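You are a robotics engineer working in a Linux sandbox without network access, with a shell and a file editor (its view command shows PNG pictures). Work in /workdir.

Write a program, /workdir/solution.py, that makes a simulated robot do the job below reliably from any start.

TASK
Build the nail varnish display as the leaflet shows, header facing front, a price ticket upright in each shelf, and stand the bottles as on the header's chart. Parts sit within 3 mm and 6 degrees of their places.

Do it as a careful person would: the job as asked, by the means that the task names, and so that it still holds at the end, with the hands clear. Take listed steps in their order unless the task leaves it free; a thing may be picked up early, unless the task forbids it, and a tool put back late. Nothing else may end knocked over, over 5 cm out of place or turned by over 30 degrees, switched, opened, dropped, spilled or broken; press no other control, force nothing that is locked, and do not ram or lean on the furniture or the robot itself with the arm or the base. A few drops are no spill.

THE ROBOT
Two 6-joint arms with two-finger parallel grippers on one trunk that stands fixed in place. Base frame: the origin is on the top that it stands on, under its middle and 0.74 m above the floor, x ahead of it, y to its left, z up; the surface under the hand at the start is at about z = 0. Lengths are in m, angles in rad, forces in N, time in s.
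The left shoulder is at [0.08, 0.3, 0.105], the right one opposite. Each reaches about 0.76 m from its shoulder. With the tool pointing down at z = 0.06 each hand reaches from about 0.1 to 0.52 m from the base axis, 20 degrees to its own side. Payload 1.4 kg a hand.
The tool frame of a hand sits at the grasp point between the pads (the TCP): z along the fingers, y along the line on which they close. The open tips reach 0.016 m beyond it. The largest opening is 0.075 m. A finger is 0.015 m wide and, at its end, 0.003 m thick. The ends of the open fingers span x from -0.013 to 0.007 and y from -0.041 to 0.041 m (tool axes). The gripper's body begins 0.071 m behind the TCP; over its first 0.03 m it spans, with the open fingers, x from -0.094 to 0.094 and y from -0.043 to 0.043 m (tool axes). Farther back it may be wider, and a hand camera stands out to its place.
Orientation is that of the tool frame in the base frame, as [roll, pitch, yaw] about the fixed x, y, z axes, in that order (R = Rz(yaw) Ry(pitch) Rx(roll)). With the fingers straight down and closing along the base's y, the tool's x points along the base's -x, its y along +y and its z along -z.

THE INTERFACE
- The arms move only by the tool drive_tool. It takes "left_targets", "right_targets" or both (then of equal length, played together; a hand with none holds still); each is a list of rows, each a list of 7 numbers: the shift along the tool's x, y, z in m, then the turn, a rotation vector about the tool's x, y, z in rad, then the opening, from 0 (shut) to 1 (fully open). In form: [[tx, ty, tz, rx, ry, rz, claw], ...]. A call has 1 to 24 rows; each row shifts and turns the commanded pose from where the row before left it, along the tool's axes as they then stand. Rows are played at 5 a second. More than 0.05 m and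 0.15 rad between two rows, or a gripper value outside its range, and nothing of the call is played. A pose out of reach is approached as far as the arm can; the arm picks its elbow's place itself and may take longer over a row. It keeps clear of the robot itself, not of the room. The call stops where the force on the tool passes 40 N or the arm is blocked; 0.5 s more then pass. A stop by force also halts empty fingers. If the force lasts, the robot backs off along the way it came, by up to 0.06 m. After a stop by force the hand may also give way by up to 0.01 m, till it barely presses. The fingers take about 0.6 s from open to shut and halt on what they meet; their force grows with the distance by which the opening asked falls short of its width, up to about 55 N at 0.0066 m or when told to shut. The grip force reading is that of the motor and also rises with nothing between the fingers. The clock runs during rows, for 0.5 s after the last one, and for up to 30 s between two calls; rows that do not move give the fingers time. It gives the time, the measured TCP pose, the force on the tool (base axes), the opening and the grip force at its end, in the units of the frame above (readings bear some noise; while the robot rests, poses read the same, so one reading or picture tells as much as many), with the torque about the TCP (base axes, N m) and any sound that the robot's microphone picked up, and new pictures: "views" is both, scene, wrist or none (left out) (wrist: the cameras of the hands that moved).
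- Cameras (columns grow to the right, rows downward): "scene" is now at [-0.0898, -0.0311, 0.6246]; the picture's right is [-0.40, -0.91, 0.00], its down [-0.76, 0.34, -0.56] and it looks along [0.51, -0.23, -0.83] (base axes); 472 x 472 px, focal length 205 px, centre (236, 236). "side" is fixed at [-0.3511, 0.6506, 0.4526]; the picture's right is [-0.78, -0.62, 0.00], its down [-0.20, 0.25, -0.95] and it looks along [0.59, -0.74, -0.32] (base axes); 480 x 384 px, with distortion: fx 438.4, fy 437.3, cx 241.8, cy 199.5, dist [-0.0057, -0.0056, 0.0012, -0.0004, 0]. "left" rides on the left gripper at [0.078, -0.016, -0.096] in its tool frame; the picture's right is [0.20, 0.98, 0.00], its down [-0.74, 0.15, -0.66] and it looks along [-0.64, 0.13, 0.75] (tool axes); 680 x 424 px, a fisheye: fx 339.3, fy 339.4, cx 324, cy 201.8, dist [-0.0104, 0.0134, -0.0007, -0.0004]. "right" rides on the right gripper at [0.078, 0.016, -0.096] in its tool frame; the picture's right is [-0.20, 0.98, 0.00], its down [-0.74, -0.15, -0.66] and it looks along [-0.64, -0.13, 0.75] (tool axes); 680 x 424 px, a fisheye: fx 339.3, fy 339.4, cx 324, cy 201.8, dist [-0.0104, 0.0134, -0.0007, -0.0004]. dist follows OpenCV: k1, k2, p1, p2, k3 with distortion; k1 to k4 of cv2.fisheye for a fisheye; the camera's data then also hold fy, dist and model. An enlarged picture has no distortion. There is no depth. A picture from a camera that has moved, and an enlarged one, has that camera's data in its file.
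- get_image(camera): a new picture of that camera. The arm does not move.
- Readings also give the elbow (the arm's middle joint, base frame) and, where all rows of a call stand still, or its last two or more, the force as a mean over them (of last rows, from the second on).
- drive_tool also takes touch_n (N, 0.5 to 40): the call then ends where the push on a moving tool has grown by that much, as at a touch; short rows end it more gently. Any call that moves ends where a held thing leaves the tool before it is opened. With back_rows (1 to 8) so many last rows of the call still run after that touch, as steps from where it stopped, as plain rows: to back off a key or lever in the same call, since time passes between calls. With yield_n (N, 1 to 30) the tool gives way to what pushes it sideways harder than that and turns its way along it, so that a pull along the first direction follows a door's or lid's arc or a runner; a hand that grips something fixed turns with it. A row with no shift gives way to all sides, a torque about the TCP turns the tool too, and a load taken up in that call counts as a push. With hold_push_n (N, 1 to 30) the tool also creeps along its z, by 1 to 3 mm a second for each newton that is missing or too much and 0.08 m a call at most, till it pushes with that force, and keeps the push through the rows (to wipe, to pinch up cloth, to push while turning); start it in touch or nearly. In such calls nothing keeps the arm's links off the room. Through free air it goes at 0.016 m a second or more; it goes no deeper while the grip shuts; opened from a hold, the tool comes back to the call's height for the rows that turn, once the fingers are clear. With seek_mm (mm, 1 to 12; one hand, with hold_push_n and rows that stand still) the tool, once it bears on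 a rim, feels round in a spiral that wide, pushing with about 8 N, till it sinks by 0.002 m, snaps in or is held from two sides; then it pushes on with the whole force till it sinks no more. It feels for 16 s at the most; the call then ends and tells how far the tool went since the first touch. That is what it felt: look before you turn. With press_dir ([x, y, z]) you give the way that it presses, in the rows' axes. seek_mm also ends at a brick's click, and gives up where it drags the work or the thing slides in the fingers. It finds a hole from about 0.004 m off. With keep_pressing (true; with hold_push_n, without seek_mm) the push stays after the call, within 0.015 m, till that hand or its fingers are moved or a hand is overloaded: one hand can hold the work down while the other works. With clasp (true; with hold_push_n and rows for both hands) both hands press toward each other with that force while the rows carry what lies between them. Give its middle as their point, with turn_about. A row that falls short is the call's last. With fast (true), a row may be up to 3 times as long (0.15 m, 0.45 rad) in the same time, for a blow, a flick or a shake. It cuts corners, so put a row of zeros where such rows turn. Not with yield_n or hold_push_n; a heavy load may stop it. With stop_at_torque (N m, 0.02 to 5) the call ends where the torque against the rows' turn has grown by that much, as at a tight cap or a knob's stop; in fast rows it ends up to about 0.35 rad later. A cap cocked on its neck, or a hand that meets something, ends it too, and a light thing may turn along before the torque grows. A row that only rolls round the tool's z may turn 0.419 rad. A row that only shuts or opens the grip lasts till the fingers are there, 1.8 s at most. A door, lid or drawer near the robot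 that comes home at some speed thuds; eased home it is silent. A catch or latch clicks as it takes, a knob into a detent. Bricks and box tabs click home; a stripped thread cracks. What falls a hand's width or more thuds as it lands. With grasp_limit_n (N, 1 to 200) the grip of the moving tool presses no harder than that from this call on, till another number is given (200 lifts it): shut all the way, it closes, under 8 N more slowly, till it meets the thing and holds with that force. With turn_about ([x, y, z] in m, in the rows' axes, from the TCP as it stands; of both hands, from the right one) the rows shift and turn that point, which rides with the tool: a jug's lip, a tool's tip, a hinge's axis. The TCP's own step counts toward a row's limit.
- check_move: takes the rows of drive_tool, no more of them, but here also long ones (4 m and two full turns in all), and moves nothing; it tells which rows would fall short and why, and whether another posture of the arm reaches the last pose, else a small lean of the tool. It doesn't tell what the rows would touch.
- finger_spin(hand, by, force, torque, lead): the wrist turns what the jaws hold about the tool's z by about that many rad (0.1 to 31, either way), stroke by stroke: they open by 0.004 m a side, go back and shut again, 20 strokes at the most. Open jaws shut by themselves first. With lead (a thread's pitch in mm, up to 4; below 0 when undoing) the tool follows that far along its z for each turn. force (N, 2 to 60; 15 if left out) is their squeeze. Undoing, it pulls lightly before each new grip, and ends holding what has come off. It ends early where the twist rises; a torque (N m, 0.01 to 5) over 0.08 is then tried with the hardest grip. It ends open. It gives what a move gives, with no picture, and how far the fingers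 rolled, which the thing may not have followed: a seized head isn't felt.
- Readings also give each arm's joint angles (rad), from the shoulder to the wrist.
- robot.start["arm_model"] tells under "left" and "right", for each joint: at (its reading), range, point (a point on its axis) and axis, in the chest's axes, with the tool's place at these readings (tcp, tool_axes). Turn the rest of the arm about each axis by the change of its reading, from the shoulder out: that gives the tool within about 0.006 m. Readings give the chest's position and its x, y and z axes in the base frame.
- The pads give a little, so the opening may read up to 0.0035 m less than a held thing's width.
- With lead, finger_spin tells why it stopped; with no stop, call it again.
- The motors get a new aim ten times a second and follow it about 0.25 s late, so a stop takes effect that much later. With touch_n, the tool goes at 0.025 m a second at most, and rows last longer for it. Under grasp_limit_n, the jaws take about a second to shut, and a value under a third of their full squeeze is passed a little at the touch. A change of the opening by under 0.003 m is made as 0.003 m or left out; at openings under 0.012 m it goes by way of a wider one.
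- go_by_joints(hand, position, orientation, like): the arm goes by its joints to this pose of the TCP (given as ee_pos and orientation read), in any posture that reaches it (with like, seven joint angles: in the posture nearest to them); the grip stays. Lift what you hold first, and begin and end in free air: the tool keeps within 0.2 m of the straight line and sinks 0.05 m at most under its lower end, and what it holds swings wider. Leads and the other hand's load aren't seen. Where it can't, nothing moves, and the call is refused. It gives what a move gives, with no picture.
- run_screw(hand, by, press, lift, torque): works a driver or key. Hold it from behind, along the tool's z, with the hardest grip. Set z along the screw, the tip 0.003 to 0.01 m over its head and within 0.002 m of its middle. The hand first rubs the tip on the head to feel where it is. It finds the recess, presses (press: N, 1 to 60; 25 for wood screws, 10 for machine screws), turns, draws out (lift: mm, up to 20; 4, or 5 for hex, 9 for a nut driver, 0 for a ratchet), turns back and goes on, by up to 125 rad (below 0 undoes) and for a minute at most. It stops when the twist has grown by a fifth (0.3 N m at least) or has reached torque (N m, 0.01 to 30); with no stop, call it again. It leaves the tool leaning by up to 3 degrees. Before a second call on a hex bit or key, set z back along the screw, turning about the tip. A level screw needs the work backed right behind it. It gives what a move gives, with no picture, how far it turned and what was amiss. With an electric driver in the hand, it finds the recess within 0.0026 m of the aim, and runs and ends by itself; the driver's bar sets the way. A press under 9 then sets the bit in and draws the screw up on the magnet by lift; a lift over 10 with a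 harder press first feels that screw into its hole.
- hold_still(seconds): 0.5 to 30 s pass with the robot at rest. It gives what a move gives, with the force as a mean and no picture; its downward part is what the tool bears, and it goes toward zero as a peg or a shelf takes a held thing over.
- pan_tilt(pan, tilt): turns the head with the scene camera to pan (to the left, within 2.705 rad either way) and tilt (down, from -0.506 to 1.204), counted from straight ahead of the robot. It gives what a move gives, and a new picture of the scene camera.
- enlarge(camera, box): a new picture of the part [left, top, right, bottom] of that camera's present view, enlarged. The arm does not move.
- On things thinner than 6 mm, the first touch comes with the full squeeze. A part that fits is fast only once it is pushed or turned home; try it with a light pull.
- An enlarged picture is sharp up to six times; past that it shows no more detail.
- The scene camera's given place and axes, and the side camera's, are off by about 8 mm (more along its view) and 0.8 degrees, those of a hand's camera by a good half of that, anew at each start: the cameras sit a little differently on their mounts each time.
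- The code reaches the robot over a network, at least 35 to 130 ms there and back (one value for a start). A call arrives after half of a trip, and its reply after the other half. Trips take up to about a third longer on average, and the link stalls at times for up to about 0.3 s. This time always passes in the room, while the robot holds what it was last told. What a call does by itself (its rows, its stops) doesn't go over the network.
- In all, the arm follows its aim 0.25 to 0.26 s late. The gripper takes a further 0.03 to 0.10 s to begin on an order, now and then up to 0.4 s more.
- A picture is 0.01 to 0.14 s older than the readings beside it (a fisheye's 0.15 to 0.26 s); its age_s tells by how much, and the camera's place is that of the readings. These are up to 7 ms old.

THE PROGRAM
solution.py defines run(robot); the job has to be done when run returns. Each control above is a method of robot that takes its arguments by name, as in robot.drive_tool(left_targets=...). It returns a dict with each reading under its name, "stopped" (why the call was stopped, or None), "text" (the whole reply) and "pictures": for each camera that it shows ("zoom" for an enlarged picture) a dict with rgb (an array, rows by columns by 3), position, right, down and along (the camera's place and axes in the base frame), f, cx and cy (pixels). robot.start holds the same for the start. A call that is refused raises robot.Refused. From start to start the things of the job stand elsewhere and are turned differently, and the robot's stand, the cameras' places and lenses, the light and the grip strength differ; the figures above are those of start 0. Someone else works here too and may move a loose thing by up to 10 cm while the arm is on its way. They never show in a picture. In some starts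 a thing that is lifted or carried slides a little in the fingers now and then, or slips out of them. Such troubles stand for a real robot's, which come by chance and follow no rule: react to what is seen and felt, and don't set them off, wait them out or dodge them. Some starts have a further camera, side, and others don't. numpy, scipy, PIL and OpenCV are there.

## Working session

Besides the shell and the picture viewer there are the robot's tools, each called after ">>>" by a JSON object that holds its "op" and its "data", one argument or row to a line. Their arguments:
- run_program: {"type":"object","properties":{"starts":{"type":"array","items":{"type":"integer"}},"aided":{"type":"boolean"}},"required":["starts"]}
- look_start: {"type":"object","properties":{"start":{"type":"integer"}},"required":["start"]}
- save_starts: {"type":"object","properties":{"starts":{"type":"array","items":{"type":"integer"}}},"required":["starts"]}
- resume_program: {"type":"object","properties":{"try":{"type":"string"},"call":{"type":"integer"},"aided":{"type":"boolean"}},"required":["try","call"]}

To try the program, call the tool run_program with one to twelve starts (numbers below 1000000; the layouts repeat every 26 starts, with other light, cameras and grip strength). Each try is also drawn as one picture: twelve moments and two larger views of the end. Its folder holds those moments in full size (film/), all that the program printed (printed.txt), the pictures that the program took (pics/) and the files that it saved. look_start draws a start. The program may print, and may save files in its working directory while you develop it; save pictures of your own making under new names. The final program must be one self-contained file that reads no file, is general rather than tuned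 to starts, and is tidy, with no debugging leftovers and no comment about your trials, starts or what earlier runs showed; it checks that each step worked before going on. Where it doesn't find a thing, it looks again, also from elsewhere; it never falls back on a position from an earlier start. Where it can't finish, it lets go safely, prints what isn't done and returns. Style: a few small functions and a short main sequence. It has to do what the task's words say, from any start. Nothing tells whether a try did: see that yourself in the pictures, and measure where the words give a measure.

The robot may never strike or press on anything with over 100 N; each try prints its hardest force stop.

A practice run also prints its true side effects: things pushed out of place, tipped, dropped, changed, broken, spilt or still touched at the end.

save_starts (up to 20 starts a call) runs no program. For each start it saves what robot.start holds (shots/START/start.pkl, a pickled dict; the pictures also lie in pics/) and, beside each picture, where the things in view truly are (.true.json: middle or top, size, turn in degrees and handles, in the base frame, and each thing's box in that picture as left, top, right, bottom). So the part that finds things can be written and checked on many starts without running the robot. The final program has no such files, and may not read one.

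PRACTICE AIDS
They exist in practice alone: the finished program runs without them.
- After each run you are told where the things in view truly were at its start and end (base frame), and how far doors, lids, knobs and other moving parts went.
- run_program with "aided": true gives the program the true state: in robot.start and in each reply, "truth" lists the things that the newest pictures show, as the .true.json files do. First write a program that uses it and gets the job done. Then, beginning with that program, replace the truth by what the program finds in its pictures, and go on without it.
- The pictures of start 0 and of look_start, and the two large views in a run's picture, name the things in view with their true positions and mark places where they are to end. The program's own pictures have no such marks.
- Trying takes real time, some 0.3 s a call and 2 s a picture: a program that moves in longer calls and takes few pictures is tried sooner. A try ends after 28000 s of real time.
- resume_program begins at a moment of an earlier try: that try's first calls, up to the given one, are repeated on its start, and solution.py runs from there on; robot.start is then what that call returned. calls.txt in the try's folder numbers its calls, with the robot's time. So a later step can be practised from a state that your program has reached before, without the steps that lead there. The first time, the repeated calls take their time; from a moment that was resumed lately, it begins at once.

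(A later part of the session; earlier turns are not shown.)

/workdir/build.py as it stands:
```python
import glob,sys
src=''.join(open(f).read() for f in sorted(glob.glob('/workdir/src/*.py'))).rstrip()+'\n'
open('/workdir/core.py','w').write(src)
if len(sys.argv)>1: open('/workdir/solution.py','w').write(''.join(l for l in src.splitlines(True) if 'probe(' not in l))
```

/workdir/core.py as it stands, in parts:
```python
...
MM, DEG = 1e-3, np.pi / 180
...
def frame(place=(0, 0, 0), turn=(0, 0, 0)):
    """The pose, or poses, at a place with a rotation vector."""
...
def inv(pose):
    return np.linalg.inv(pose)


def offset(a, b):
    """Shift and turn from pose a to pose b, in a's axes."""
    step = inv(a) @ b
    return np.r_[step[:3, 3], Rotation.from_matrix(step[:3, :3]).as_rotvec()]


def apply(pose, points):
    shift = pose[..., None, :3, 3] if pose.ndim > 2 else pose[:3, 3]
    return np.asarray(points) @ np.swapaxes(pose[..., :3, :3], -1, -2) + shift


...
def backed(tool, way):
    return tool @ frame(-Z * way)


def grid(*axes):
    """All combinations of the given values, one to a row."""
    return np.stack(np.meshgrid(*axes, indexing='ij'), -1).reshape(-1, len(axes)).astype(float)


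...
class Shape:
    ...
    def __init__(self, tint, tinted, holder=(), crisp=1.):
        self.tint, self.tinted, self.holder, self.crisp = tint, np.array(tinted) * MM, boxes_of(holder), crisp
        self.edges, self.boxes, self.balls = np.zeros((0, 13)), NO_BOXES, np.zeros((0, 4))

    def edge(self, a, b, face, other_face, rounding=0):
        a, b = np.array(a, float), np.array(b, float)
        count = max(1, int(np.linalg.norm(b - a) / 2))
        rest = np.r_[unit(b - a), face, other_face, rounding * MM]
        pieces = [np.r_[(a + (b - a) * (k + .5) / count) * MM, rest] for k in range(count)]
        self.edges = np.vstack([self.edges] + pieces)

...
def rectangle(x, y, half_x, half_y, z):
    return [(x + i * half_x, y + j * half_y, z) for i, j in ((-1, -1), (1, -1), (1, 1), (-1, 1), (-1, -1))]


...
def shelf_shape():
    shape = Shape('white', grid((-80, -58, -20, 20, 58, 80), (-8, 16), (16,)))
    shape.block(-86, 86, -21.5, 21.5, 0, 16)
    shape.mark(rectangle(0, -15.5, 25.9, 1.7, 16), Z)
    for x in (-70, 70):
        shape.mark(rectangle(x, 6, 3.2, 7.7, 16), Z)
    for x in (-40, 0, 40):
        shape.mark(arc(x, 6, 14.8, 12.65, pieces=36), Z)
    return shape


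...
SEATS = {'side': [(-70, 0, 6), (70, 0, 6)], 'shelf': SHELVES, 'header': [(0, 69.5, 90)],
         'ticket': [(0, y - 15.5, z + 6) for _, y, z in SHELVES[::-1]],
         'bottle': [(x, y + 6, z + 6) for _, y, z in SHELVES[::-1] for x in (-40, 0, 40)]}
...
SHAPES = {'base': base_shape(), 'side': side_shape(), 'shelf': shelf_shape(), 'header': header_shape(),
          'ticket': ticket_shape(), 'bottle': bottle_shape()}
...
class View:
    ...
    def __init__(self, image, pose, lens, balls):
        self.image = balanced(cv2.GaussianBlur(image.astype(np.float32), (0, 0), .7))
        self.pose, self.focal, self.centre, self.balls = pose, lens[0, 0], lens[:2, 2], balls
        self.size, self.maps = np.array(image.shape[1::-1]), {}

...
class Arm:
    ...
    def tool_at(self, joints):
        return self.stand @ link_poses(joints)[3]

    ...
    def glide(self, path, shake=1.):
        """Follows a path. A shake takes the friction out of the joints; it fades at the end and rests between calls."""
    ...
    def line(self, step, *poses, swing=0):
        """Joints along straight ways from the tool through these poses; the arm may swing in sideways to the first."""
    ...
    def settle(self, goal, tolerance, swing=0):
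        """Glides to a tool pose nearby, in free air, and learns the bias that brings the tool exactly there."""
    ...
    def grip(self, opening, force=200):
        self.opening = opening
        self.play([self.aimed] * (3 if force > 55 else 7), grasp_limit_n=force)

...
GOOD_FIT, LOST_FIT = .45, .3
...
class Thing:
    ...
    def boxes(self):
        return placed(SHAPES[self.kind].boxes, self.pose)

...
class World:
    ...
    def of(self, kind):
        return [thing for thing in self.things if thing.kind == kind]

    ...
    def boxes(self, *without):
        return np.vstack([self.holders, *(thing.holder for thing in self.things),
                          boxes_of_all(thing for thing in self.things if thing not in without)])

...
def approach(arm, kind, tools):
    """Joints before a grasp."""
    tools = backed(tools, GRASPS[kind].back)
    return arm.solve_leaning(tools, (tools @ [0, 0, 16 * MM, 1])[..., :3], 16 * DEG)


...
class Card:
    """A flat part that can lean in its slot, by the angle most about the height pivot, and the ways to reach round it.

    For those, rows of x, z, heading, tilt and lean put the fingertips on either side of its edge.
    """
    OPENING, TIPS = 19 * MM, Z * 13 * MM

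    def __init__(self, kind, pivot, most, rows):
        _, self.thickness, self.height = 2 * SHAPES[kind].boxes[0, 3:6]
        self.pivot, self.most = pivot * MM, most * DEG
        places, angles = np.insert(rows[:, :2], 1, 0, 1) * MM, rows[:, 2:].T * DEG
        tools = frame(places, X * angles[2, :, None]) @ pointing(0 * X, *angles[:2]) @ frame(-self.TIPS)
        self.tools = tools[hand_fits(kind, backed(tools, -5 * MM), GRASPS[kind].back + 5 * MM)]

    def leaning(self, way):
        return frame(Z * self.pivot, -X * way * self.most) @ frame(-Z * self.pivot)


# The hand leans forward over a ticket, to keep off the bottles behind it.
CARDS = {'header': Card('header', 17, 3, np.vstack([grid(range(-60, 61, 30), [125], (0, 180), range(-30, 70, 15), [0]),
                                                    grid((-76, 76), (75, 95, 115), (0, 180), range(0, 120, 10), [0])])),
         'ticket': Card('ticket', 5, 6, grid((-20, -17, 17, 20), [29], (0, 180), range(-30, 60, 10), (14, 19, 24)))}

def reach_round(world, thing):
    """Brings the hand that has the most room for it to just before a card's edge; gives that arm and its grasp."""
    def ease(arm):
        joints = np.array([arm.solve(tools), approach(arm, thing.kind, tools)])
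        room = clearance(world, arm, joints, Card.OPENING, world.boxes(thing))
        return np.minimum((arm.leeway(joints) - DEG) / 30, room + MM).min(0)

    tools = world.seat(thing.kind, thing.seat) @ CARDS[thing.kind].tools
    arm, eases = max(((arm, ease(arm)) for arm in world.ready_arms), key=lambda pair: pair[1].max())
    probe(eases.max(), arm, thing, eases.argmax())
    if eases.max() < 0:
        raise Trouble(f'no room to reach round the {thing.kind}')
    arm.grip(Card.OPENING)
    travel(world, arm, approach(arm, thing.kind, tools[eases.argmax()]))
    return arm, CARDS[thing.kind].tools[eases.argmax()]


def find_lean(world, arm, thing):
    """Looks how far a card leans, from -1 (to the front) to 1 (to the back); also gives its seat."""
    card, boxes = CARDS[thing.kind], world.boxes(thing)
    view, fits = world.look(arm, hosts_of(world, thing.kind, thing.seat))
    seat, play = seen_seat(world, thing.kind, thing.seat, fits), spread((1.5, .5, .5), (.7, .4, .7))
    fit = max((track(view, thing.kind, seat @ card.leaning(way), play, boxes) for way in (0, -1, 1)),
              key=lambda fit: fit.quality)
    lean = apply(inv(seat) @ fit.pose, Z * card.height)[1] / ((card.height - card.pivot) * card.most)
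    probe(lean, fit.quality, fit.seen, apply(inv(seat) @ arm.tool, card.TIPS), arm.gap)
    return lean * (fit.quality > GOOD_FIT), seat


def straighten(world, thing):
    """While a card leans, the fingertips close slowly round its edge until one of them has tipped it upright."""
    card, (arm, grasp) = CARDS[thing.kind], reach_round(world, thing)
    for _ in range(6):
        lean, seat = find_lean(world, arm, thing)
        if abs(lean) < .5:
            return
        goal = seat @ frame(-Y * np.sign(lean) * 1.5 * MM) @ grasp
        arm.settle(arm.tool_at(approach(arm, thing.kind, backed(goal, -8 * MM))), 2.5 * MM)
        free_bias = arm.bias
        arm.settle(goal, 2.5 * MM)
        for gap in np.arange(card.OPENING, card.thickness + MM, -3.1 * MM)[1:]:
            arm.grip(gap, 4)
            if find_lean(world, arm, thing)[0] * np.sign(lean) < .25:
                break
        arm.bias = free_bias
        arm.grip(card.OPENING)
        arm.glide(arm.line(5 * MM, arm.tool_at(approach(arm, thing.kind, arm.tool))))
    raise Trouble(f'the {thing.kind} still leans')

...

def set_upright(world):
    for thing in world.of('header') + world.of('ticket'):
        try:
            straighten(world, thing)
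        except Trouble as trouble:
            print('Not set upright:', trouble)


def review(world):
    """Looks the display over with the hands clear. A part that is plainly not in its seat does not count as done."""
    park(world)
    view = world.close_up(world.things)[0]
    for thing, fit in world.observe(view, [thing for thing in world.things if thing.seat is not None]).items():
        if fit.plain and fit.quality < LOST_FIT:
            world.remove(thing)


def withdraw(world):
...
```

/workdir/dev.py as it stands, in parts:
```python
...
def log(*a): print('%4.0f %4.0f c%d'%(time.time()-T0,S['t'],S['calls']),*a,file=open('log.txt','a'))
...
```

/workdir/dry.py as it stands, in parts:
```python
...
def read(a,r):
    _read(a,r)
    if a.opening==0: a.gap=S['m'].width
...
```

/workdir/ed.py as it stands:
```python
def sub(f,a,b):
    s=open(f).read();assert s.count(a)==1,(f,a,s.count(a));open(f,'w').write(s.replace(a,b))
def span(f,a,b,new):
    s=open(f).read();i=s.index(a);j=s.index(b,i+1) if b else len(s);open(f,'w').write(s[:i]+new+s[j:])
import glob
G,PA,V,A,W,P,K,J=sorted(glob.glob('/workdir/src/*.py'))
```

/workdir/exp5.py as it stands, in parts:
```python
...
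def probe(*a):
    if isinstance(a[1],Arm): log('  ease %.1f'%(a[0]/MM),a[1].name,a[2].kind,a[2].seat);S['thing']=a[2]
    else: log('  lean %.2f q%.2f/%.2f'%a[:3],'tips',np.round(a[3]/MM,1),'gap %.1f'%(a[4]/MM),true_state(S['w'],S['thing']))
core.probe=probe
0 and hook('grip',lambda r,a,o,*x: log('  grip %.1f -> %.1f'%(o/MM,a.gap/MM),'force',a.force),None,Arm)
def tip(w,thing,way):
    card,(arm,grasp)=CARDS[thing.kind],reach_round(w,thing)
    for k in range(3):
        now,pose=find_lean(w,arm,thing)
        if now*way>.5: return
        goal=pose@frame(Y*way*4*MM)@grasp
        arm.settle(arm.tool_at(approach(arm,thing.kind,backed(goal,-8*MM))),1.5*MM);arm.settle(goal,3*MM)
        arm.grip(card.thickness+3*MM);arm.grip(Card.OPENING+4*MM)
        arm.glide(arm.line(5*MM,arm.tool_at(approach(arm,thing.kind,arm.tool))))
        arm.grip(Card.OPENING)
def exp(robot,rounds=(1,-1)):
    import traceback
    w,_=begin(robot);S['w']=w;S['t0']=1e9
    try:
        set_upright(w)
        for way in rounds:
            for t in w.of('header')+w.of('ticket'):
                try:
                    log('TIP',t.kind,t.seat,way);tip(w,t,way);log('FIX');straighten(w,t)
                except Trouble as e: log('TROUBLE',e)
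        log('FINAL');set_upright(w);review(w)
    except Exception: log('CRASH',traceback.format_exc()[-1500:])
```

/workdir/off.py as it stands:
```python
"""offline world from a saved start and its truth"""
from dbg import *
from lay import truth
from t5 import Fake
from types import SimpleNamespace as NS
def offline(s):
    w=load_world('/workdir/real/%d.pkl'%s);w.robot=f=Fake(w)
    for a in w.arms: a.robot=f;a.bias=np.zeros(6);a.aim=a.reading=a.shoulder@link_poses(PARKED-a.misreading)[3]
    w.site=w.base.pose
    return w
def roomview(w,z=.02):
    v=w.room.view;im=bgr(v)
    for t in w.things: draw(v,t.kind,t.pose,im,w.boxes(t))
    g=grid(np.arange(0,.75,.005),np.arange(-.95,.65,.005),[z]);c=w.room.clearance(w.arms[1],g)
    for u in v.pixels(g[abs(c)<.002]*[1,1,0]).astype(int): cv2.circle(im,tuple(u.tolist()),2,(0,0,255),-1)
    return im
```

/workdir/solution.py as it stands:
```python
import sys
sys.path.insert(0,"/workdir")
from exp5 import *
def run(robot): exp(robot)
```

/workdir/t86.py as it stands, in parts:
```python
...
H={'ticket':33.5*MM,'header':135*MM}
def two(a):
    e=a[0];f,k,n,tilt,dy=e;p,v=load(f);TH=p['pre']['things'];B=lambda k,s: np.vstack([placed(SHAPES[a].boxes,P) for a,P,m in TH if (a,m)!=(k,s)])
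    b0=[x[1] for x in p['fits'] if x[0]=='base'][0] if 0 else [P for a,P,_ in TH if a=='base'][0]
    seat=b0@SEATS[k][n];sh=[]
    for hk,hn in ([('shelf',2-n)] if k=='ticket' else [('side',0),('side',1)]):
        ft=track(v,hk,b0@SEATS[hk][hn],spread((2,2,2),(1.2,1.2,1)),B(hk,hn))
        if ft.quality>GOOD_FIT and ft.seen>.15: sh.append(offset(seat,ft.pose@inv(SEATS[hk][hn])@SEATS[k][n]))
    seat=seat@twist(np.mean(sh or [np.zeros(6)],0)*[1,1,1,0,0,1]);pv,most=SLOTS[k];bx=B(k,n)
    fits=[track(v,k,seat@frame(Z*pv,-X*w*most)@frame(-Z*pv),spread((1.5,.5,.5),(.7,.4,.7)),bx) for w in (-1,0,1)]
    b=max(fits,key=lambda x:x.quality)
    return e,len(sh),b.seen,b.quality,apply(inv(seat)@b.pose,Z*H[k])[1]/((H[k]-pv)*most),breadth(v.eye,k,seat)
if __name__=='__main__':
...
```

```bash
cd /workdir && cut -c12-120 runs/056_start322/log.txt | grep -v ' look \|settle\|ease' | cut -d' ' -f2- | head -190
```

```text
RESUME runs/050_start322/w1022.pkl
  lean -0.11 q0.75/0.58 tips [123.8   5.5 115.1] gap 19.4 TRUE [0]
  lean -0.38 q0.70/0.69 tips [-34.3  -7.3  54.6] gap 19.4 TRUE [0]
  lean -0.21 q0.77/0.68 tips [ -8.8 -10.2  60.7] gap 19.4 TRUE [0]
  lean 0.82 q0.60/0.66 tips [-30.6  -7.4  57.4] gap 19.4 TRUE [6]
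  lean 1.20 q0.47/0.67 tips [-20.   -0.8  30.2] gap 16.3 TRUE [6]
  lean 1.20 q0.53/0.54 tips [-20.1  -0.9  30.2] gap 12.3 TRUE [6]
  lean -0.37 q0.54/0.52 tips [-19.9  -1.   29.9] gap 8.6 TRUE [0]
  lean -0.33 q0.61/0.67 tips [-27.2  -9.1  51.6] gap 18.6 TRUE [0]
TIP header 0 1
  lean -0.15 q0.79/0.69 tips [124.8   6.6 115.8] gap 19.4 TRUE [0]
  lean 0.92 q0.76/0.87 tips [118.3   6.9  91.7] gap 18.8 TRUE [3]
FIX
  lean 0.92 q0.77/0.92 tips [119.3   6.5  96.3] gap 18.8 TRUE [3]
  lean -0.23 q0.70/0.82 tips [76.2 -1.9 73.6] gap 14.8 TRUE [0]
  lean -0.09 q0.63/0.82 tips [123.2  -0.5 101.4] gap 18.8 TRUE [0]
TIP ticket 0 1
  lean -0.39 q0.71/0.67 tips [-33.6  -8.4  54.6] gap 18.6 TRUE [0]
  lean 0.31 q0.51/0.69 tips [-27.   -5.6  48.1] gap 18.8 TRUE [4]
  lean 0.79 q0.60/0.67 tips [-30.   -3.4  48.2] gap 18.6 TRUE [6]
FIX
  lean 0.79 q0.69/0.67 tips [-32.6  -9.3  55.8] gap 18.6 TRUE [6]
  lean 0.81 q0.57/0.63 tips [-17.9  -1.8  30.5] gap 14.6 TRUE [6]
  lean -0.37 q0.54/0.66 tips [-17.9  -1.7  30.4] gap 13.7 TRUE [0]
  lean -0.38 q0.63/0.69 tips [-29.2  -9.3  45.9] gap 18.6 TRUE [0]
TIP ticket 2 1
  lean -0.22 q0.80/0.67 tips [ -8.2 -14.2  66.4] gap 18.8 TRUE [0]
STOPPED stopped in row 1 (right hand): the held thing left the tool; the commanded pose is now the measu
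TEXT stopped in row 1 (right hand): the held thing left the tool; the commanded pose is now the measured
TROUBLE right arm: stopped in row 1 (right hand): the held thing left the tool; the commanded pose is no
TIP ticket 1 1
  lean -0.27 q0.58/0.43 tips [-31.5 -19.6  46.6] gap 18.6 TRUE [0]
  lean -0.25 q0.53/0.70 tips [-30.4  -9.   41.3] gap 19.0 TRUE [0]
  lean -0.17 q0.59/0.69 tips [-29.2  -6.9  45.7] gap 18.6 TRUE [0]
FIX
  lean 0.83 q0.61/0.66 tips [-31.6  -7.2  56.8] gap 19.4 TRUE [6]
  lean 1.19 q0.49/0.67 tips [-20.   -1.5  29.3] gap 16.3 TRUE [6]
  lean 1.18 q0.51/0.54 tips [-19.3  -1.6  29.1] gap 12.3 TRUE [6]
  lean -1.19 q0.64/0.35 tips [-19.7  -1.4  29. ] gap 8.6 TRUE [6]
  lean -1.19 q0.67/0.66 tips [-27.3  -9.3  51.2] gap 18.4 TRUE [6]
  lean -1.21 q0.56/0.57 tips [-21.3   0.9  28.9] gap 15.6 TRUE [6]
  lean -1.15 q0.59/0.32 tips [-21.3   0.9  28.7] gap 11.6 TRUE [6]
  lean 1.19 q0.45/0.53 tips [-21.3   0.9  28.7] gap 10.1 TRUE [6]
  lean 0.81 q0.57/0.66 tips [-30.4  -5.6  49.4] gap 19.2 TRUE [6]
  lean 1.18 q0.48/0.68 tips [-20.1  -0.4  27.5] gap 16.1 TRUE [6]
  lean 1.16 q0.50/0.53 tips [-20.   -0.5  27.5] gap 12.2 TRUE [6]
  lean -1.11 q0.64/0.32 tips [-20.1  -0.6  27.1] gap 8.2 TRUE [6]
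  lean -1.08 q0.63/0.67 tips [-27.6  -9.5  50.7] gap 19.2 TRUE [6]
  lean -0.10 q0.55/0.61 tips [-21.1   3.4  28.5] gap 15.0 TRUE [0]
  lean -0.05 q0.58/0.65 tips [-29.3  -4.4  52.1] gap 19.2 TRUE [0]
TIP header 0 -1
  lean -0.11 q0.74/0.59 tips [125.9   8.5 114.4] gap 19.4 TRUE [0]
  lean -0.79 q0.63/0.53 tips [119.5  -0.6  93.8] gap 18.6 TRUE [3]
FIX
  lean -0.91 q0.79/0.80 tips [122.6  -0.1  96.8] gap 18.6 TRUE [3]
  lean -0.12 q0.77/0.88 tips [75.8  2.4 75. ] gap 14.6 TRUE [0]
  lean 0.13 q0.63/0.48 tips [122.3   7.8  95.7] gap 18.6 TRUE [0]
TIP ticket 0 -1
  lean -0.38 q0.68/0.67 tips [-34.6  -9.8  52.3] gap 19.2 TRUE [0]
  lean -1.25 q0.68/0.68 tips [-27.3 -10.3  46.3] gap 19.2 TRUE [6]
FIX
  lean -1.22 q0.72/0.67 tips [-32.8  -8.6  54.6] gap 19.2 TRUE [6]
  lean -1.22 q0.65/0.48 tips [-16.9   1.1  30.3] gap 15.2 TRUE [6]
  lean -0.09 q0.53/0.56 tips [-16.7   1.1  30.5] gap 11.2 TRUE [0]
  lean -0.07 q0.66/0.67 tips [-28.5  -5.5  50.5] gap 19.2 TRUE [0]
TIP ticket 2 -1
  lean -0.09 q0.80/0.70 tips [ -9.9 -13.5  55.9] gap 18.6 TRUE [0]
  lean -1.22 q0.64/0.69 tips [ -8.2 -10.   39.2] gap 19.4 TRUE [6]
FIX
  lean -1.18 q0.77/0.67 tips [ -9.9 -16.2  56.2] gap 19.4 TRUE [6]
  lean -1.18 q0.69/0.61 tips [-18.8   1.7  29.5] gap 15.4 TRUE [6]
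  lean 0.84 q0.66/0.65 tips [-18.9   1.9  29.4] gap 12.3 TRUE [6]
  lean 0.84 q0.69/0.67 tips [-8.5 -3.3 39.3] gap 19.4 TRUE [6]
  lean 0.84 q0.74/0.63 tips [-21.6  -3.5  30. ] gap 15.4 TRUE [6]
  lean -1.18 q0.74/0.66 tips [-21.7  -3.5  29.9] gap 11.4 TRUE [6]
  lean -1.18 q0.74/0.70 tips [-11.7 -11.5  51.1] gap 19.4 TRUE [6]
  lean -1.17 q0.73/0.62 tips [-21.7   1.5  28.2] gap 15.4 TRUE [6]
  lean -0.05 q0.69/0.65 tips [-21.7   1.4  28.1] gap 11.4 TRUE [0]
  lean -0.05 q0.69/0.70 tips [-11.5  -4.4  40. ] gap 19.4 TRUE [0]
TIP ticket 1 -1
  lean -0.05 q0.63/0.67 tips [-33.1  -9.8  56.2] gap 19.2 TRUE [0]
  lean -1.19 q0.63/0.69 tips [-28.5 -12.7  51. ] gap 19.4 TRUE [6]
FIX
  lean -1.19 q0.68/0.67 tips [-30.8 -11.3  54.9] gap 19.4 TRUE [6]
  lean -1.20 q0.64/0.45 tips [-19.8   1.9  30.3] gap 15.4 TRUE [6]
  lean -0.17 q0.52/0.47 tips [-19.7   1.9  30.1] gap 11.4 TRUE [0]
  lean -0.11 q0.59/0.66 tips [-27.   -6.2  52.1] gap 19.4 TRUE [0]
FINAL
  lean -0.07 q0.76/0.70 tips [125.2   5.8 112.5] gap 19.4 TRUE [0]
  lean -0.06 q0.66/0.67 tips [-33.1  -7.1  55.1] gap 19.4 TRUE [0]
  lean -0.07 q0.79/0.67 tips [ -9.3 -11.9  52.1] gap 19.4 TRUE [0]
  lean -0.14 q0.64/0.67 tips [-30.6 -10.   55.6] gap 19.4 TRUE [0]
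TEXT taken
```

```bash
cd /workdir && cat > e5.py <<'E'
from ed import *
span(K,'def straighten(',None,'''def tip_upright(world, arm, thing, goal):
    """Closes the fingertips round a card's edge in small steps, short of a squeeze, until the card stands upright."""
    card = CARDS[thing.kind]
    arm.settle(arm.tool_at(approach(arm, thing.kind, backed(goal, -8 * MM))), 2.5 * MM)
    free_bias = arm.bias
    arm.settle(goal, 2 * MM)
    for gap in np.arange(card.OPENING, card.narrowest, -3.1 * MM)[1:]:
        arm.grip(gap, 4)
        if abs(find_lean(world, arm, thing)[0]) < .4:
            break
    arm.bias = free_bias
    arm.grip(card.OPENING)
    arm.glide(arm.line(5 * MM, arm.tool_at(approach(arm, thing.kind, arm.tool))))

''')
sub(K,'''    """A flat part that can lean in its slot, by the angle most about the height pivot, and the ways to reach round it.

    For those, rows of x, z, heading, tilt and lean put the fingertips on either side of its edge.
    """''','''    """A flat part that can lean in its slot, by the angle most about the height pivot.

    Rows of x, z, heading, tilt and lean put the fingertips on either side of its edge; they may close to narrowest.
    """''')
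sub(K,'''    def __init__(self, kind, pivot, most, rows):
        _, self.thickness, self.height = 2 * SHAPES[kind].boxes[0, 3:6]
        self.pivot, self.most = pivot * MM, most * DEG
''','''    def __init__(self, kind, pivot, most, narrowest, rows):
        self.height, self.most = 2 * SHAPES[kind].boxes[0, 5], most * DEG
        self.pivot, self.narrowest = pivot * MM, narrowest * MM
''')
span(K,'# The hand leans forward over a ticket','def reach_round','''CARDS = {'header': Card('header', 17, 3, 3,
                        np.vstack([grid(range(-60, 61, 30), [125], (0, 180), range(-30, 70, 15), [0]),
                                   grid((-76, 76), (75, 95, 115), (0, 180), range(0, 120, 10), [0])])),
         # the hand leans forward, to keep off the bottles behind the ticket
         'ticket': Card('ticket', 5, 6, 6, grid((-20, -17, 17, 20), [29], (0, 180), range(-30, 60, 10), (14, 19, 24)))}


''')
span(J,'def set_upright(','def review(','''def set_upright(world):
    """Goes over the header and the tickets, which a touch or a jolt may have tipped, until none of them leans."""
    for _ in range(6):
        leaning = []
        for thing in world.of('header') + world.of('ticket'):
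            with suppress(Trouble):
                arm, grasp = reach_round(world, thing)
                lean, seat = find_lean(world, arm, thing)
                if abs(lean) > .5:
                    leaning.append(thing.kind)
                    tip_upright(world, arm, thing, seat @ frame(-Y * lean * .5 * MM) @ grasp)
        if not leaning:
            return
    print('May still lean:', ', '.join(leaning))


''')
sub(PA,'rectangle(0, -15.5, 25.9','rectangle(0, -16, 25.9')
sub(PA,'y - 15.5, z + 6','y - 16, z + 6')
sub('exp5.py','''            for t in w.of('header')+w.of('ticket'):
                try:
                    log('TIP',t.kind,t.seat,way);tip(w,t,way);log('FIX');straighten(w,t)
                except Trouble as e: log('TROUBLE',e)
        log('FINAL');set_upright(w);review(w)
''','''            for t in w.of('header')+w.of('ticket'):
                try: log('TIP',t.kind,t.seat,way);tip(w,t,way)
                except Trouble as e: log('TROUBLE',e)
            log('FIX');set_upright(w)
        review(w)
''')
sub('exp5.py','card.thickness+3*MM','7*MM')
sub('exp5.py','''        set_upright(w)
        for way''','''        for way''')
sub('exp5.py','rounds=(1,-1)','rounds=(1,-1,1)')
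sub('exp5.py',"core.probe=probe","core.probe=probe\nhook('tip_upright',None,lambda w,a,t,g: log('TRY',t.kind,t.seat))")
E
python3 e5.py && python3 build.py && cat >> t86.py <<'E'
    for k in H:
        v=np.array([r[4] for r in R if r[0][1]==k and r[1]>0 and r[3]>GOOD_FIT])
        for m in (v[v>.5],v[v<-.5],v[abs(v)<.5]): print(k,len(m),np.round(np.percentile(m,[10,25,50,75,90]),2))
E
python3 t86.py
```

```text
ticket 0 hosted 1 84 ok 0.99 [0.   0.01 0.02 0.1  0.33 0.4  0.54]
ticket 1 hosted 0 3 ok 0.33 [0.17 0.18 0.21 0.36 0.55 0.59 0.6 ]
ticket 1 hosted 1 85 ok 0.99 [0.44 0.57 0.65 0.81 1.09 1.16 1.17]
header 0 hosted 0 92 ok 0.98 [0.01 0.02 0.04 0.15 0.35 0.5  0.55]
header 0 hosted 1 20 ok 1.00 [0.   0.01 0.04 0.11 0.15 0.17 0.17]
header 1 hosted 0 51 ok 0.88 [0.33 0.41 0.47 0.74 0.97 1.05 1.09]
header 1 hosted 1 19 ok 1.00 [0.66 0.67 0.74 0.86 0.91 1.01 1.05]
ticket 36 [0.8  0.84 0.96 1.07 1.15]
ticket 49 [-0.99 -0.85 -0.75 -0.69 -0.63]
ticket 84 [-0.1  -0.03  0.06  0.17  0.31]
header 6 [0.72 0.76 0.78 0.83 0.85]
header 13 [-0.92 -0.91 -0.89 -0.86 -0.86]
header 20 [-0.15 -0.14 -0.11 -0.09 -0.04]
```

```bash
cd /workdir && cat > e6.py <<'E'
from ed import *
sub(PA,'rectangle(0, -16, 25.9','rectangle(0, -15.5, 25.9')
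sub(PA,'y - 16, z + 6','y - 15.5, z + 6')
sub(K,'''    lean = apply(inv(seat) @ fit.pose, Z * card.height)[1] / ((card.height - card.pivot) * card.most)
''','''    by_top = apply(inv(seat) @ fit.pose, Z * card.height)[1] / (card.height - card.pivot)
    lean = (by_top - offset(seat, fit.pose)[3]) / 2 / card.most
''')
sub('t86.py',"apply(inv(seat)@b.pose,Z*H[k])[1]/((H[k]-pv)*most)","(apply(inv(seat)@b.pose,Z*H[k])[1]/(H[k]-pv)-offset(seat,b.pose)[3])/2/most")
E
python3 e6.py && python3 build.py && python3 t86.py
```

```text
ticket 0 hosted 1 84 ok 0.99 [0.   0.   0.01 0.09 0.19 0.41 0.53]
ticket 1 hosted 0 2 ok 0.50 [0.46 0.47 0.51 0.69 0.88 0.92 0.92]
ticket 1 hosted 1 86 ok 0.99 [0.48 0.52 0.75 0.9  1.08 1.11 1.12]
header 0 hosted 0 89 ok 1.00 [0.   0.   0.02 0.1  0.27 0.42 0.43]
header 0 hosted 1 24 ok 1.00 [0.01 0.01 0.03 0.09 0.12 0.14 0.14]
header 1 hosted 0 51 ok 0.94 [0.36 0.46 0.52 0.68 0.91 0.99 1.01]
header 1 hosted 1 19 ok 1.00 [0.68 0.69 0.75 0.87 0.9  0.91 0.91]
ticket 33 [0.76 0.78 0.88 0.95 0.99]
ticket 53 [-1.1  -0.99 -0.93 -0.86 -0.61]
ticket 84 [-0.17 -0.12 -0.05  0.01  0.11]
header 6 [0.74 0.77 0.8  0.85 0.87]
header 13 [-0.9  -0.9  -0.89 -0.87 -0.86]
header 24 [-0.12 -0.11 -0.09 -0.07 -0.02]
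```

>>> {"op": "resume_program", "data": {
  "try": "050_start322",
  "call": 1022,
  "aided": true
}}

```text
start 322: the program ran to its end; ended at 2688 s after 912 calls; force stops 0; side effects: none; picture: runs/057_start322/film.png
truly, at the start (base frame, m): black display base middle [0.379, 0.096, 0.013], turned -99.0 degrees; purple stepped side middle [0.409, -0.086, 0.062], turned -87.0 degrees; purple stepped side middle [0.411, -0.142, 0.062], turned -87.0 degrees; white shelf bar middle [0.211, 0.105, 0.008], turned -102.0 degrees; white shelf bar middle [0.288, 0.311, 0.008], turned -81.0 degrees; white shelf bar middle [0.409, 0.358, 0.008], turned -89.0 degrees; pink header card middle [0.536, 0.292, 0.074], turned -90.0 degrees; yellow price ticket middle [0.405, -0.21, 0.023], turned -123.0 degrees; yellow price ticket middle [0.446, -0.237, 0.023], turned -123.0 degrees; yellow price ticket middle [0.488, -0.265, 0.023], turned -123.0 degrees; red nail varnish middle [0.196, -0.037, 0.033], turned -97.0 degrees; pink nail varnish middle [0.191, -0.123, 0.033], turned -92.0 degrees; orange nail varnish middle [0.323, -0.341, 0.033], turned -126.0 degrees; yellow nail varnish middle [0.298, -0.068, 0.033], turned -85.0 degrees; green nail varnish middle [0.242, -0.02, 0.033], turned -92.0 degrees; teal nail varnish middle [0.307, -0.197, 0.033], turned 64.0 degrees
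truly, at the end (base frame, m): black display base middle [0.379, 0.096, 0.013], turned -99.0 degrees; purple stepped side middle [0.39, 0.165, 0.063], turned -99.0 degrees; purple stepped side middle [0.369, 0.027, 0.063], turned -99.0 degrees; white shelf bar middle [0.325, 0.104, 0.039], turned -99.0 degrees; white shelf bar middle [0.416, 0.09, 0.095], turned -99.0 degrees; white shelf bar middle [0.371, 0.098, 0.067], turned -99.0 degrees; pink header card middle [0.448, 0.085, 0.159], turned -99.0 degrees; yellow price ticket middle [0.309, 0.106, 0.053], turned -99.0 degrees; yellow price ticket middle [0.401, 0.091, 0.109], turned -100.0 degrees; yellow price ticket middle [0.355, 0.1, 0.081], turned -99.0 degrees; red nail varnish middle [0.337, 0.142, 0.069], turned -24.0 degrees; pink nail varnish middle [0.331, 0.102, 0.069], turned -35.0 degrees; orange nail varnish middle [0.325, 0.063, 0.069], turned -36.0 degrees; yellow nail varnish middle [0.383, 0.136, 0.097], turned -53.0 degrees; green nail varnish middle [0.377, 0.097, 0.097], turned -22.0 degrees; teal nail varnish middle [0.371, 0.058, 0.097], turned 155.0 degrees
```

```bash
cd /workdir && cut -c12-120 runs/057_start322/log.txt | grep -v ' look \|settle\|ease' | cut -d' ' -f2- | sed 's/  */ /g' | head -230
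```

```text
RESUME runs/050_start322/w1022.pkl
TIP header 0 1
 lean -0.09 q0.77/0.68 tips [123.9 4.9 115.1] gap 19.4 TRUE [0]
 lean 0.84 q0.61/0.97 tips [121.5 4.5 93.9] gap 18.6 TRUE [3]
TIP ticket 0 1
 lean -0.25 q0.72/0.69 tips [-32.3 -7.2 56.3] gap 19.4 TRUE [0]
 lean 0.86 q0.62/0.69 tips [-28.2 -5. 46.7] gap 18.6 TRUE [6]
TIP ticket 2 1
 lean -0.15 q0.80/0.67 tips [-11.4 -14.1 56.9] gap 18.6 TRUE [0]
 lean 0.90 q0.68/0.67 tips [-9.4 -3.2 38.3] gap 18.4 TRUE [6]
TIP ticket 1 1
 lean 0.88 q0.62/0.67 tips [-31.2 -8.4 54.9] gap 18.6 TRUE [6]
FIX
 lean 0.76 q0.76/0.73 tips [125.7 8.3 108.5] gap 18.4 TRUE [2]
TRY header 0
 lean 0.75 q0.69/0.78 tips [76.2 -0.2 71.8] gap 14.4 TRUE [3]
 lean 0.76 q0.69/0.82 tips [76.3 -0.2 71.7] gap 13.5 TRUE [3]
 lean 0.75 q0.68/0.35 tips [76.1 -0.5 71.6] gap 8.9 TRUE [3]
 lean 0.46 q0.77/0.20 tips [76.3 -0.4 71.7] gap 6.1 TRUE [2]
 lean 0.20 q0.76/0.16 tips [76. -0.7 71.6] gap 3.0 TRUE [1]
 lean 0.86 q0.69/0.67 tips [-32.7 -8.7 54. ] gap 18.6 TRUE [6]
TRY ticket 0
 lean 0.88 q0.50/0.65 tips [-17.3 0.1 28.3] gap 14.6 TRUE [6]
 lean 0.88 q0.52/0.66 tips [-17.2 0. 28.3] gap 13.7 TRUE [6]
 lean 1.08 q0.44/0.49 tips [-17.1 -0. 28.1] gap 9.1 TRUE [6]
 lean 0.87 q0.81/0.67 tips [-12.5 -15.6 57.7] gap 19.2 TRUE [6]
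TRY ticket 2
 lean 0.90 q0.68/0.68 tips [-20.4 0.5 28.4] gap 15.0 TRUE [6]
 lean 0.91 q0.72/0.60 tips [-20.7 0.4 28.6] gap 11.0 TRUE [6]
 lean -0.13 q0.69/0.62 tips [-20.6 0.6 28.5] gap 10.3 TRUE [0]
 lean 0.88 q0.62/0.67 tips [-31.2 -11. 54.5] gap 19.2 TRUE [6]
TRY ticket 1
 lean 0.90 q0.56/0.67 tips [-19.1 -0.4 30.1] gap 16.1 TRUE [6]
 lean 1.14 q0.54/0.56 tips [-19. -0.4 30. ] gap 12.2 TRUE [6]
 lean 1.11 q0.53/0.35 tips [-19. -0.4 29.9] gap 8.6 TRUE [6]
 lean 0.19 q0.53/0.37 tips [-19. -0.5 29.9] gap 6.5 TRUE [0]
 lean 0.71 q0.76/0.68 tips [125.5 8.8 109. ] gap 19.4 TRUE [2]
TRY header 0
 lean -0.11 q0.68/0.61 tips [76.3 -0.8 74.1] gap 15.4 TRUE [0]
 lean 0.86 q0.67/0.67 tips [-31.8 -10. 52.5] gap 19.4 TRUE [6]
TRY ticket 0
 lean 0.87 q0.54/0.66 tips [-15.5 -0.5 28.8] gap 15.4 TRUE [6]
 lean 0.86 q0.48/0.58 tips [-15.4 -0.5 28.8] gap 11.4 TRUE [6]
 lean -0.16 q0.45/0.56 tips [-15.4 -0.4 28.7] gap 9.5 TRUE [0]
 lean -0.14 q0.79/0.67 tips [-10.9 -15.2 59.5] gap 19.4 TRUE [0]
 lean -0.10 q0.61/0.66 tips [-28.6 -8. 56.9] gap 18.4 TRUE [0]
 lean -0.05 q0.76/0.60 tips [123.8 6.3 112.7] gap 19.4 TRUE [0]
 lean -0.14 q0.68/0.67 tips [-31.5 -9.3 54.8] gap 18.4 TRUE [0]
 lean -0.15 q0.80/0.67 tips [-11.2 -16.1 59.8] gap 19.4 TRUE [0]
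 lean -0.11 q0.63/0.66 tips [-29.9 -8.2 57.2] gap 18.4 TRUE [0]
TIP header 0 -1
 lean -0.10 q0.79/0.69 tips [124.1 4.7 112. ] gap 19.4 TRUE [0]
 lean -0.88 q0.71/0.96 tips [123.2 -2.2 98.3] gap 18.6 TRUE [3]
TIP ticket 0 -1
 lean -0.14 q0.69/0.67 tips [-32.3 -8.5 55.3] gap 18.4 TRUE [0]
 lean -1.17 q0.70/0.69 tips [-27.2 -10.4 48.2] gap 19.2 TRUE [6]
TIP ticket 2 -1
 lean -0.14 q0.81/0.69 tips [-12. -14.5 58.9] gap 18.6 TRUE [0]
 lean -1.13 q0.67/0.70 tips [-10.6 -8.9 40.2] gap 19.2 TRUE [6]
TIP ticket 1 -1
 lean -0.11 q0.63/0.68 tips [-30.6 -8.2 54.8] gap 19.2 TRUE [0]
 lean -1.13 q0.64/0.68 tips [-26.6 -13. 51.6] gap 19.2 TRUE [6]
FIX
 lean -0.93 q0.76/0.62 tips [123.4 7.7 108.1] gap 19.2 TRUE [3]
TRY header 0
 lean -0.97 q0.82/0.75 tips [76.2 -0.5 74.7] gap 15.0 TRUE [3]
 lean -0.06 q0.73/0.34 tips [75.9 -0.8 74.8] gap 11.0 TRUE [0]
 lean -1.16 q0.71/0.67 tips [-30.9 -8.4 55.2] gap 19.2 TRUE [6]
TRY ticket 0
 lean -1.16 q0.56/0.55 tips [-17.8 1.3 27.9] gap 15.2 TRUE [6]
 lean -0.08 q0.54/0.58 tips [-17.8 1.4 27.8] gap 11.2 TRUE [0]
 lean -1.13 q0.75/0.67 tips [ -9.6 -13.8 56.2] gap 19.2 TRUE [6]
TRY ticket 2
 lean -1.12 q0.72/0.61 tips [-20.7 1.6 29.1] gap 15.0 TRUE [6]
 lean 0.79 q0.69/0.66 tips [-20.5 1.6 29.1] gap 11.0 TRUE [5]
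 lean 0.79 q0.68/0.65 tips [-20.4 1.7 29. ] gap 10.3 TRUE [5]
 lean 0.82 q0.71/0.55 tips [-20.4 1.7 28.9] gap 6.8 TRUE [5]
 lean -1.12 q0.64/0.62 tips [-30.8 -8. 57.4] gap 19.2 TRUE [6]
TRY ticket 1
 lean -1.12 q0.59/0.62 tips [-20.7 0.3 27.9] gap 15.2 TRUE [6]
 lean -1.13 q0.67/0.40 tips [-20.6 0.3 27.9] gap 11.2 TRUE [6]
 lean -0.16 q0.55/0.54 tips [-20.4 0.4 27.8] gap 9.7 TRUE [0]
 lean -0.04 q0.76/0.73 tips [125.6 5.4 110.1] gap 18.8 TRUE [0]
 lean -0.05 q0.68/0.67 tips [-31.5 -7.5 55.4] gap 18.6 TRUE [0]
 lean 0.80 q0.81/0.69 tips [-11.3 -12.1 53.4] gap 18.8 TRUE [5]
TRY ticket 2
 lean 0.81 q0.68/0.67 tips [-20.2 0. 28.2] gap 14.8 TRUE [5]
 lean 0.81 q0.71/0.66 tips [-20.4 0.1 28.2] gap 13.9 TRUE [5]
 lean 0.81 q0.70/0.61 tips [-20.4 0.2 28.3] gap 9.7 TRUE [5]
 lean -0.08 q0.69/0.57 tips [-21. -0.6 28.3] gap 5.5 TRUE [1]
 lean -0.12 q0.61/0.66 tips [-28.7 -8.6 55.3] gap 18.6 TRUE [0]
 lean -0.05 q0.73/0.61 tips [126.1 6.9 110. ] gap 18.6 TRUE [0]
 lean -0.04 q0.67/0.67 tips [-31.5 -7.2 55.7] gap 18.6 TRUE [0]
 lean -0.02 q0.79/0.70 tips [-10.3 -13.5 57.1] gap 18.6 TRUE [0]
 lean -0.13 q0.65/0.69 tips [-29.3 -8.9 55. ] gap 18.6 TRUE [0]
TIP header 0 1
 lean -0.09 q0.75/0.59 tips [125.9 6.3 111.5] gap 18.6 TRUE [0]
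 lean 0.81 q0.61/0.88 tips [122.9 4.2 92.8] gap 19.2 TRUE [3]
TIP ticket 0 1
 lean -0.04 q0.68/0.69 tips [-30.7 -8.2 53.3] gap 18.6 TRUE [0]
 lean 0.87 q0.58/0.67 tips [-29.4 -2.4 46.3] gap 19.2 TRUE [6]
TIP ticket 2 1
 lean -0.02 q0.78/0.70 tips [-11.5 -14.6 57.3] gap 19.2 TRUE [0]
 lean 0.91 q0.69/0.70 tips [-9.3 -2.3 41.8] gap 19.4 TRUE [6]
TIP ticket 1 1
 lean -0.12 q0.64/0.67 tips [-29.7 -8.5 55.5] gap 19.2 TRUE [0]
 lean 0.89 q0.58/0.70 tips [-26.5 -7.2 49.8] gap 18.4 TRUE [6]
FIX
 lean 0.87 q0.75/0.85 tips [125.3 3.8 109. ] gap 19.4 TRUE [3]
TRY header 0
 lean -0.06 q0.78/0.91 tips [74.7 -0. 76.1] gap 15.4 TRUE [0]
 lean 0.87 q0.69/0.67 tips [-31. -8.7 53.5] gap 18.4 TRUE [6]
TRY ticket 0
 lean 0.87 q0.47/0.65 tips [-17. 1.4 27.8] gap 14.4 TRUE [6]
 lean 0.87 q0.49/0.64 tips [-17. 1.3 27.8] gap 13.5 TRUE [6]
 lean 1.07 q0.47/0.52 tips [-17. 1.4 27.8] gap 8.9 TRUE [6]
 lean -0.73 q0.38/0.47 tips [-16.3 -0.7 27.9] gap 7.4 TRUE [0]
 lean 0.89 q0.84/0.67 tips [-11.7 -14.5 55. ] gap 19.4 TRUE [6]
TRY ticket 2
 lean 0.90 q0.70/0.68 tips [-18.4 -0.7 29.1] gap 15.4 TRUE [6]
 lean 0.90 q0.73/0.59 tips [-18.3 -0.6 29.1] gap 11.4 TRUE [6]
 lean -0.12 q0.71/0.65 tips [-18.8 -0.6 29.4] gap 10.1 TRUE [0]
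 lean 0.89 q0.62/0.68 tips [-31.2 -9.1 55.3] gap 18.4 TRUE [6]
TRY ticket 1
 lean 1.13 q0.46/0.66 tips [-21.9 -0.6 28.7] gap 15.6 TRUE [6]
 lean 1.12 q0.50/0.54 tips [-21.7 -0.6 28.6] gap 11.6 TRUE [6]
 lean -0.13 q0.46/0.61 tips [-21.5 -0.6 28.6] gap 10.1 TRUE [0]
 lean -0.03 q0.73/0.60 tips [127. 8.1 109. ] gap 19.0 TRUE [0]
 lean -0.13 q0.71/0.67 tips [-31.5 -10.1 53.9] gap 19.0 TRUE [0]
 lean -0.14 q0.78/0.69 tips [ -9.3 -14. 54. ] gap 19.0 TRUE [0]
 lean -0.12 q0.63/0.69 tips [-30.1 -10.6 55.8] gap 19.0 TRUE [0]
TEXT taken
```

```bash
cd /workdir && cat > e7.py <<'E'
from ed import *
s=open(K).read();open(K,'w').write(''.join(l for l in s.splitlines(True) if 'probe(' not in l))
sub(K,'return lean * (fit.quality > GOOD_FIT), seat','return lean * (fit.quality > LOST_FIT), seat')
E
python3 e7.py && python3 build.py x && cp solution.py final_v3.py && awk 'length>120' solution.py && python3 -m pyflakes solution.py; sed -n '/setting loose cards/,/- the job/p' solution.py; time python3 dry.py 6 | tail -5
```

```text
# ---------------------------------------------------------------- setting loose cards upright

class Card:
    """A flat part that can lean in its slot, by the angle most about the height pivot.

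    Rows of x, z, heading, tilt and lean put the fingertips on either side of its edge; they may close to narrowest.
    """
    OPENING, TIPS = 19 * MM, Z * 13 * MM

    def __init__(self, kind, pivot, most, narrowest, rows):
        self.height, self.most = 2 * SHAPES[kind].boxes[0, 5], most * DEG
        self.pivot, self.narrowest = pivot * MM, narrowest * MM
        places, angles = np.insert(rows[:, :2], 1, 0, 1) * MM, rows[:, 2:].T * DEG
        tools = frame(places, X * angles[2, :, None]) @ pointing(0 * X, *angles[:2]) @ frame(-self.TIPS)
        self.tools = tools[hand_fits(kind, backed(tools, -5 * MM), GRASPS[kind].back + 5 * MM)]

    def leaning(self, way):
        return frame(Z * self.pivot, -X * way * self.most) @ frame(-Z * self.pivot)


CARDS = {'header': Card('header', 17, 3, 3,
                        np.vstack([grid(range(-60, 61, 30), [125], (0, 180), range(-30, 70, 15), [0]),
                                   grid((-76, 76), (75, 95, 115), (0, 180), range(0, 120, 10), [0])])),
         # the hand leans forward, to keep off the bottles behind the ticket
         'ticket': Card('ticket', 5, 6, 6, grid((-20, -17, 17, 20), [29], (0, 180), range(-30, 60, 10), (14, 19, 24)))}


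def reach_round(world, thing):
    """Brings the hand that has the most room for it to just before a card's edge; gives that arm and its grasp."""
    def ease(arm):
        joints = np.array([arm.solve(tools), approach(arm, thing.kind, tools)])
        room = clearance(world, arm, joints, Card.OPENING, world.boxes(thing))
        return np.minimum((arm.leeway(joints) - DEG) / 30, room + MM).min(0)

    tools = world.seat(thing.kind, thing.seat) @ CARDS[thing.kind].tools
    arm, eases = max(((arm, ease(arm)) for arm in world.ready_arms), key=lambda pair: pair[1].max())
    if eases.max() < 0:
        raise Trouble(f'no room to reach round the {thing.kind}')
    arm.grip(Card.OPENING)
    travel(world, arm, approach(arm, thing.kind, tools[eases.argmax()]))
    return arm, CARDS[thing.kind].tools[eases.argmax()]


def find_lean(world, arm, thing):
    """Looks how far a card leans, from -1 (to the front) to 1 (to the back); also gives its seat."""
    card, boxes = CARDS[thing.kind], world.boxes(thing)
    view, fits = world.look(arm, hosts_of(world, thing.kind, thing.seat))
    seat, play = seen_seat(world, thing.kind, thing.seat, fits), spread((1.5, .5, .5), (.7, .4, .7))
    fit = max((track(view, thing.kind, seat @ card.leaning(way), play, boxes) for way in (0, -1, 1)),
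              key=lambda fit: fit.quality)
    by_top = apply(inv(seat) @ fit.pose, Z * card.height)[1] / (card.height - card.pivot)
    lean = (by_top - offset(seat, fit.pose)[3]) / 2 / card.most
    return lean * (fit.quality > LOST_FIT), seat


def tip_upright(world, arm, thing, goal):
    """Closes the fingertips round a card's edge in small steps, short of a squeeze, until the card stands upright."""
    card = CARDS[thing.kind]
    arm.settle(arm.tool_at(approach(arm, thing.kind, backed(goal, -8 * MM))), 2.5 * MM)
    free_bias = arm.bias
    arm.settle(goal, 2 * MM)
    for gap in np.arange(card.OPENING, card.narrowest, -3.1 * MM)[1:]:
        arm.grip(gap, 4)
        if abs(find_lean(world, arm, thing)[0]) < .4:
            break
    arm.bias = free_bias
    arm.grip(card.OPENING)
    arm.glide(arm.line(5 * MM, arm.tool_at(approach(arm, thing.kind, arm.tool))))

# ---------------------------------------------------------------- the job
6 ok (336 -7 0 y-110) moves 22 rows 4545 263+20s ['shelf None left 2.1', 'shelf None left 1.8', 'base None right 3.6', 'shelf None left 3.5'] []
python3.13: No module named pyflakes

real	4m43.921s
user	9m15.495s
sys	0m0.627s
```

```bash
cd /workdir && time python3 t78.py 4 8 | cut -c1-260
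```

```text
ba(353 -5 0 y82) 0.9 he(475 207 6 y-111) 0.7 ti(421 -346 7 y72) 0.6 ti(466 -361 6 y-108) 0.6 sh(341 243 -0 y-108) 0.7 sh(167 73 1 y115) 0.7 sh(631 109 -1 y104) 2.1 si(426 -186 5 y-94) 0.2 ti(372 -330 7 y-108) 0.6 si(421 -242 6 y-94) 0.2
scene -0.9 0.3 13.2 -0.8 -0.1 0.1
own 118.7 alt 17.5 drag 3.2 

ba(352 -5 0 y82) 0.9 he(475 207 6 y-111) 0.7 si(420 -242 6 y-94) 0.2 ti(421 -346 7 y-108) 0.7 sh(340 243 -0 y-108) 0.7 sh(166 73 1 y115) 0.7 sh(631 109 -1 y104) 2.1 si(426 -186 5 y-94) 0.2 ti(466 -361 6 y72) 0.6 ti(370 -330 7 y-108) 0.6
scene -1.3 0.1 13.1 -0.8 -0.1 0.1
own 118.7 alt 17.6 drag 3.2 

ba(352 -5 0 y82) 0.9 he(474 207 6 y-111) 0.7 ti(421 -346 7 y-108) 0.7 ti(466 -361 6 y-108) 0.6 sh(340 243 -0 y-108) 0.7 sh(166 73 1 y115) 0.7 sh(631 110 -1 y104) 2.1 si(426 -186 5 y-94) 0.2 ti(371 -330 8 y72) 0.5 si(421 -242 6 y-94) 0.2
scene -1.3 0.2 13.2 -0.9 -0.1 0.1
own 118.7 alt 17.5 drag 3.2 

ba(352 -5 0 y82) 0.9 he(474 207 6 y-111) 0.7 ti(421 -346 7 y72) 0.7 ti(466 -361 6 y-108) 0.6 sh(340 243 -0 y-108) 0.7 sh(166 73 1 y115) 0.7 sh(631 109 -1 y104) 2.1 si(425 -186 5 y-94) 0.2 si(420 -242 6 y-94) 0.2 ti(372 -331 6 y72) 0.6
scene -1.6 0.2 13.1 -0.9 -0.2 0.1
own 118.8 alt 17.6 drag 3.2 

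real	3m51.004s
user	7m35.322s
sys	0m1.805s
```

```bash
cd /workdir && python3 - <<'E'
from ed import *
s=open(K).read().rstrip()+'\n\n\n';open(K,'w').write(s)
E
python3 build.py x && cp solution.py final_v3.py && python3 -c "import solution" && grep -n -B4 -e '---- the job' solution.py
```

```text
1916-    arm.grip(card.OPENING)
1917-    arm.glide(arm.line(5 * MM, arm.tool_at(approach(arm, thing.kind, arm.tool))))
1918-
1919-
1920:# ---------------------------------------------------------------- the job
```

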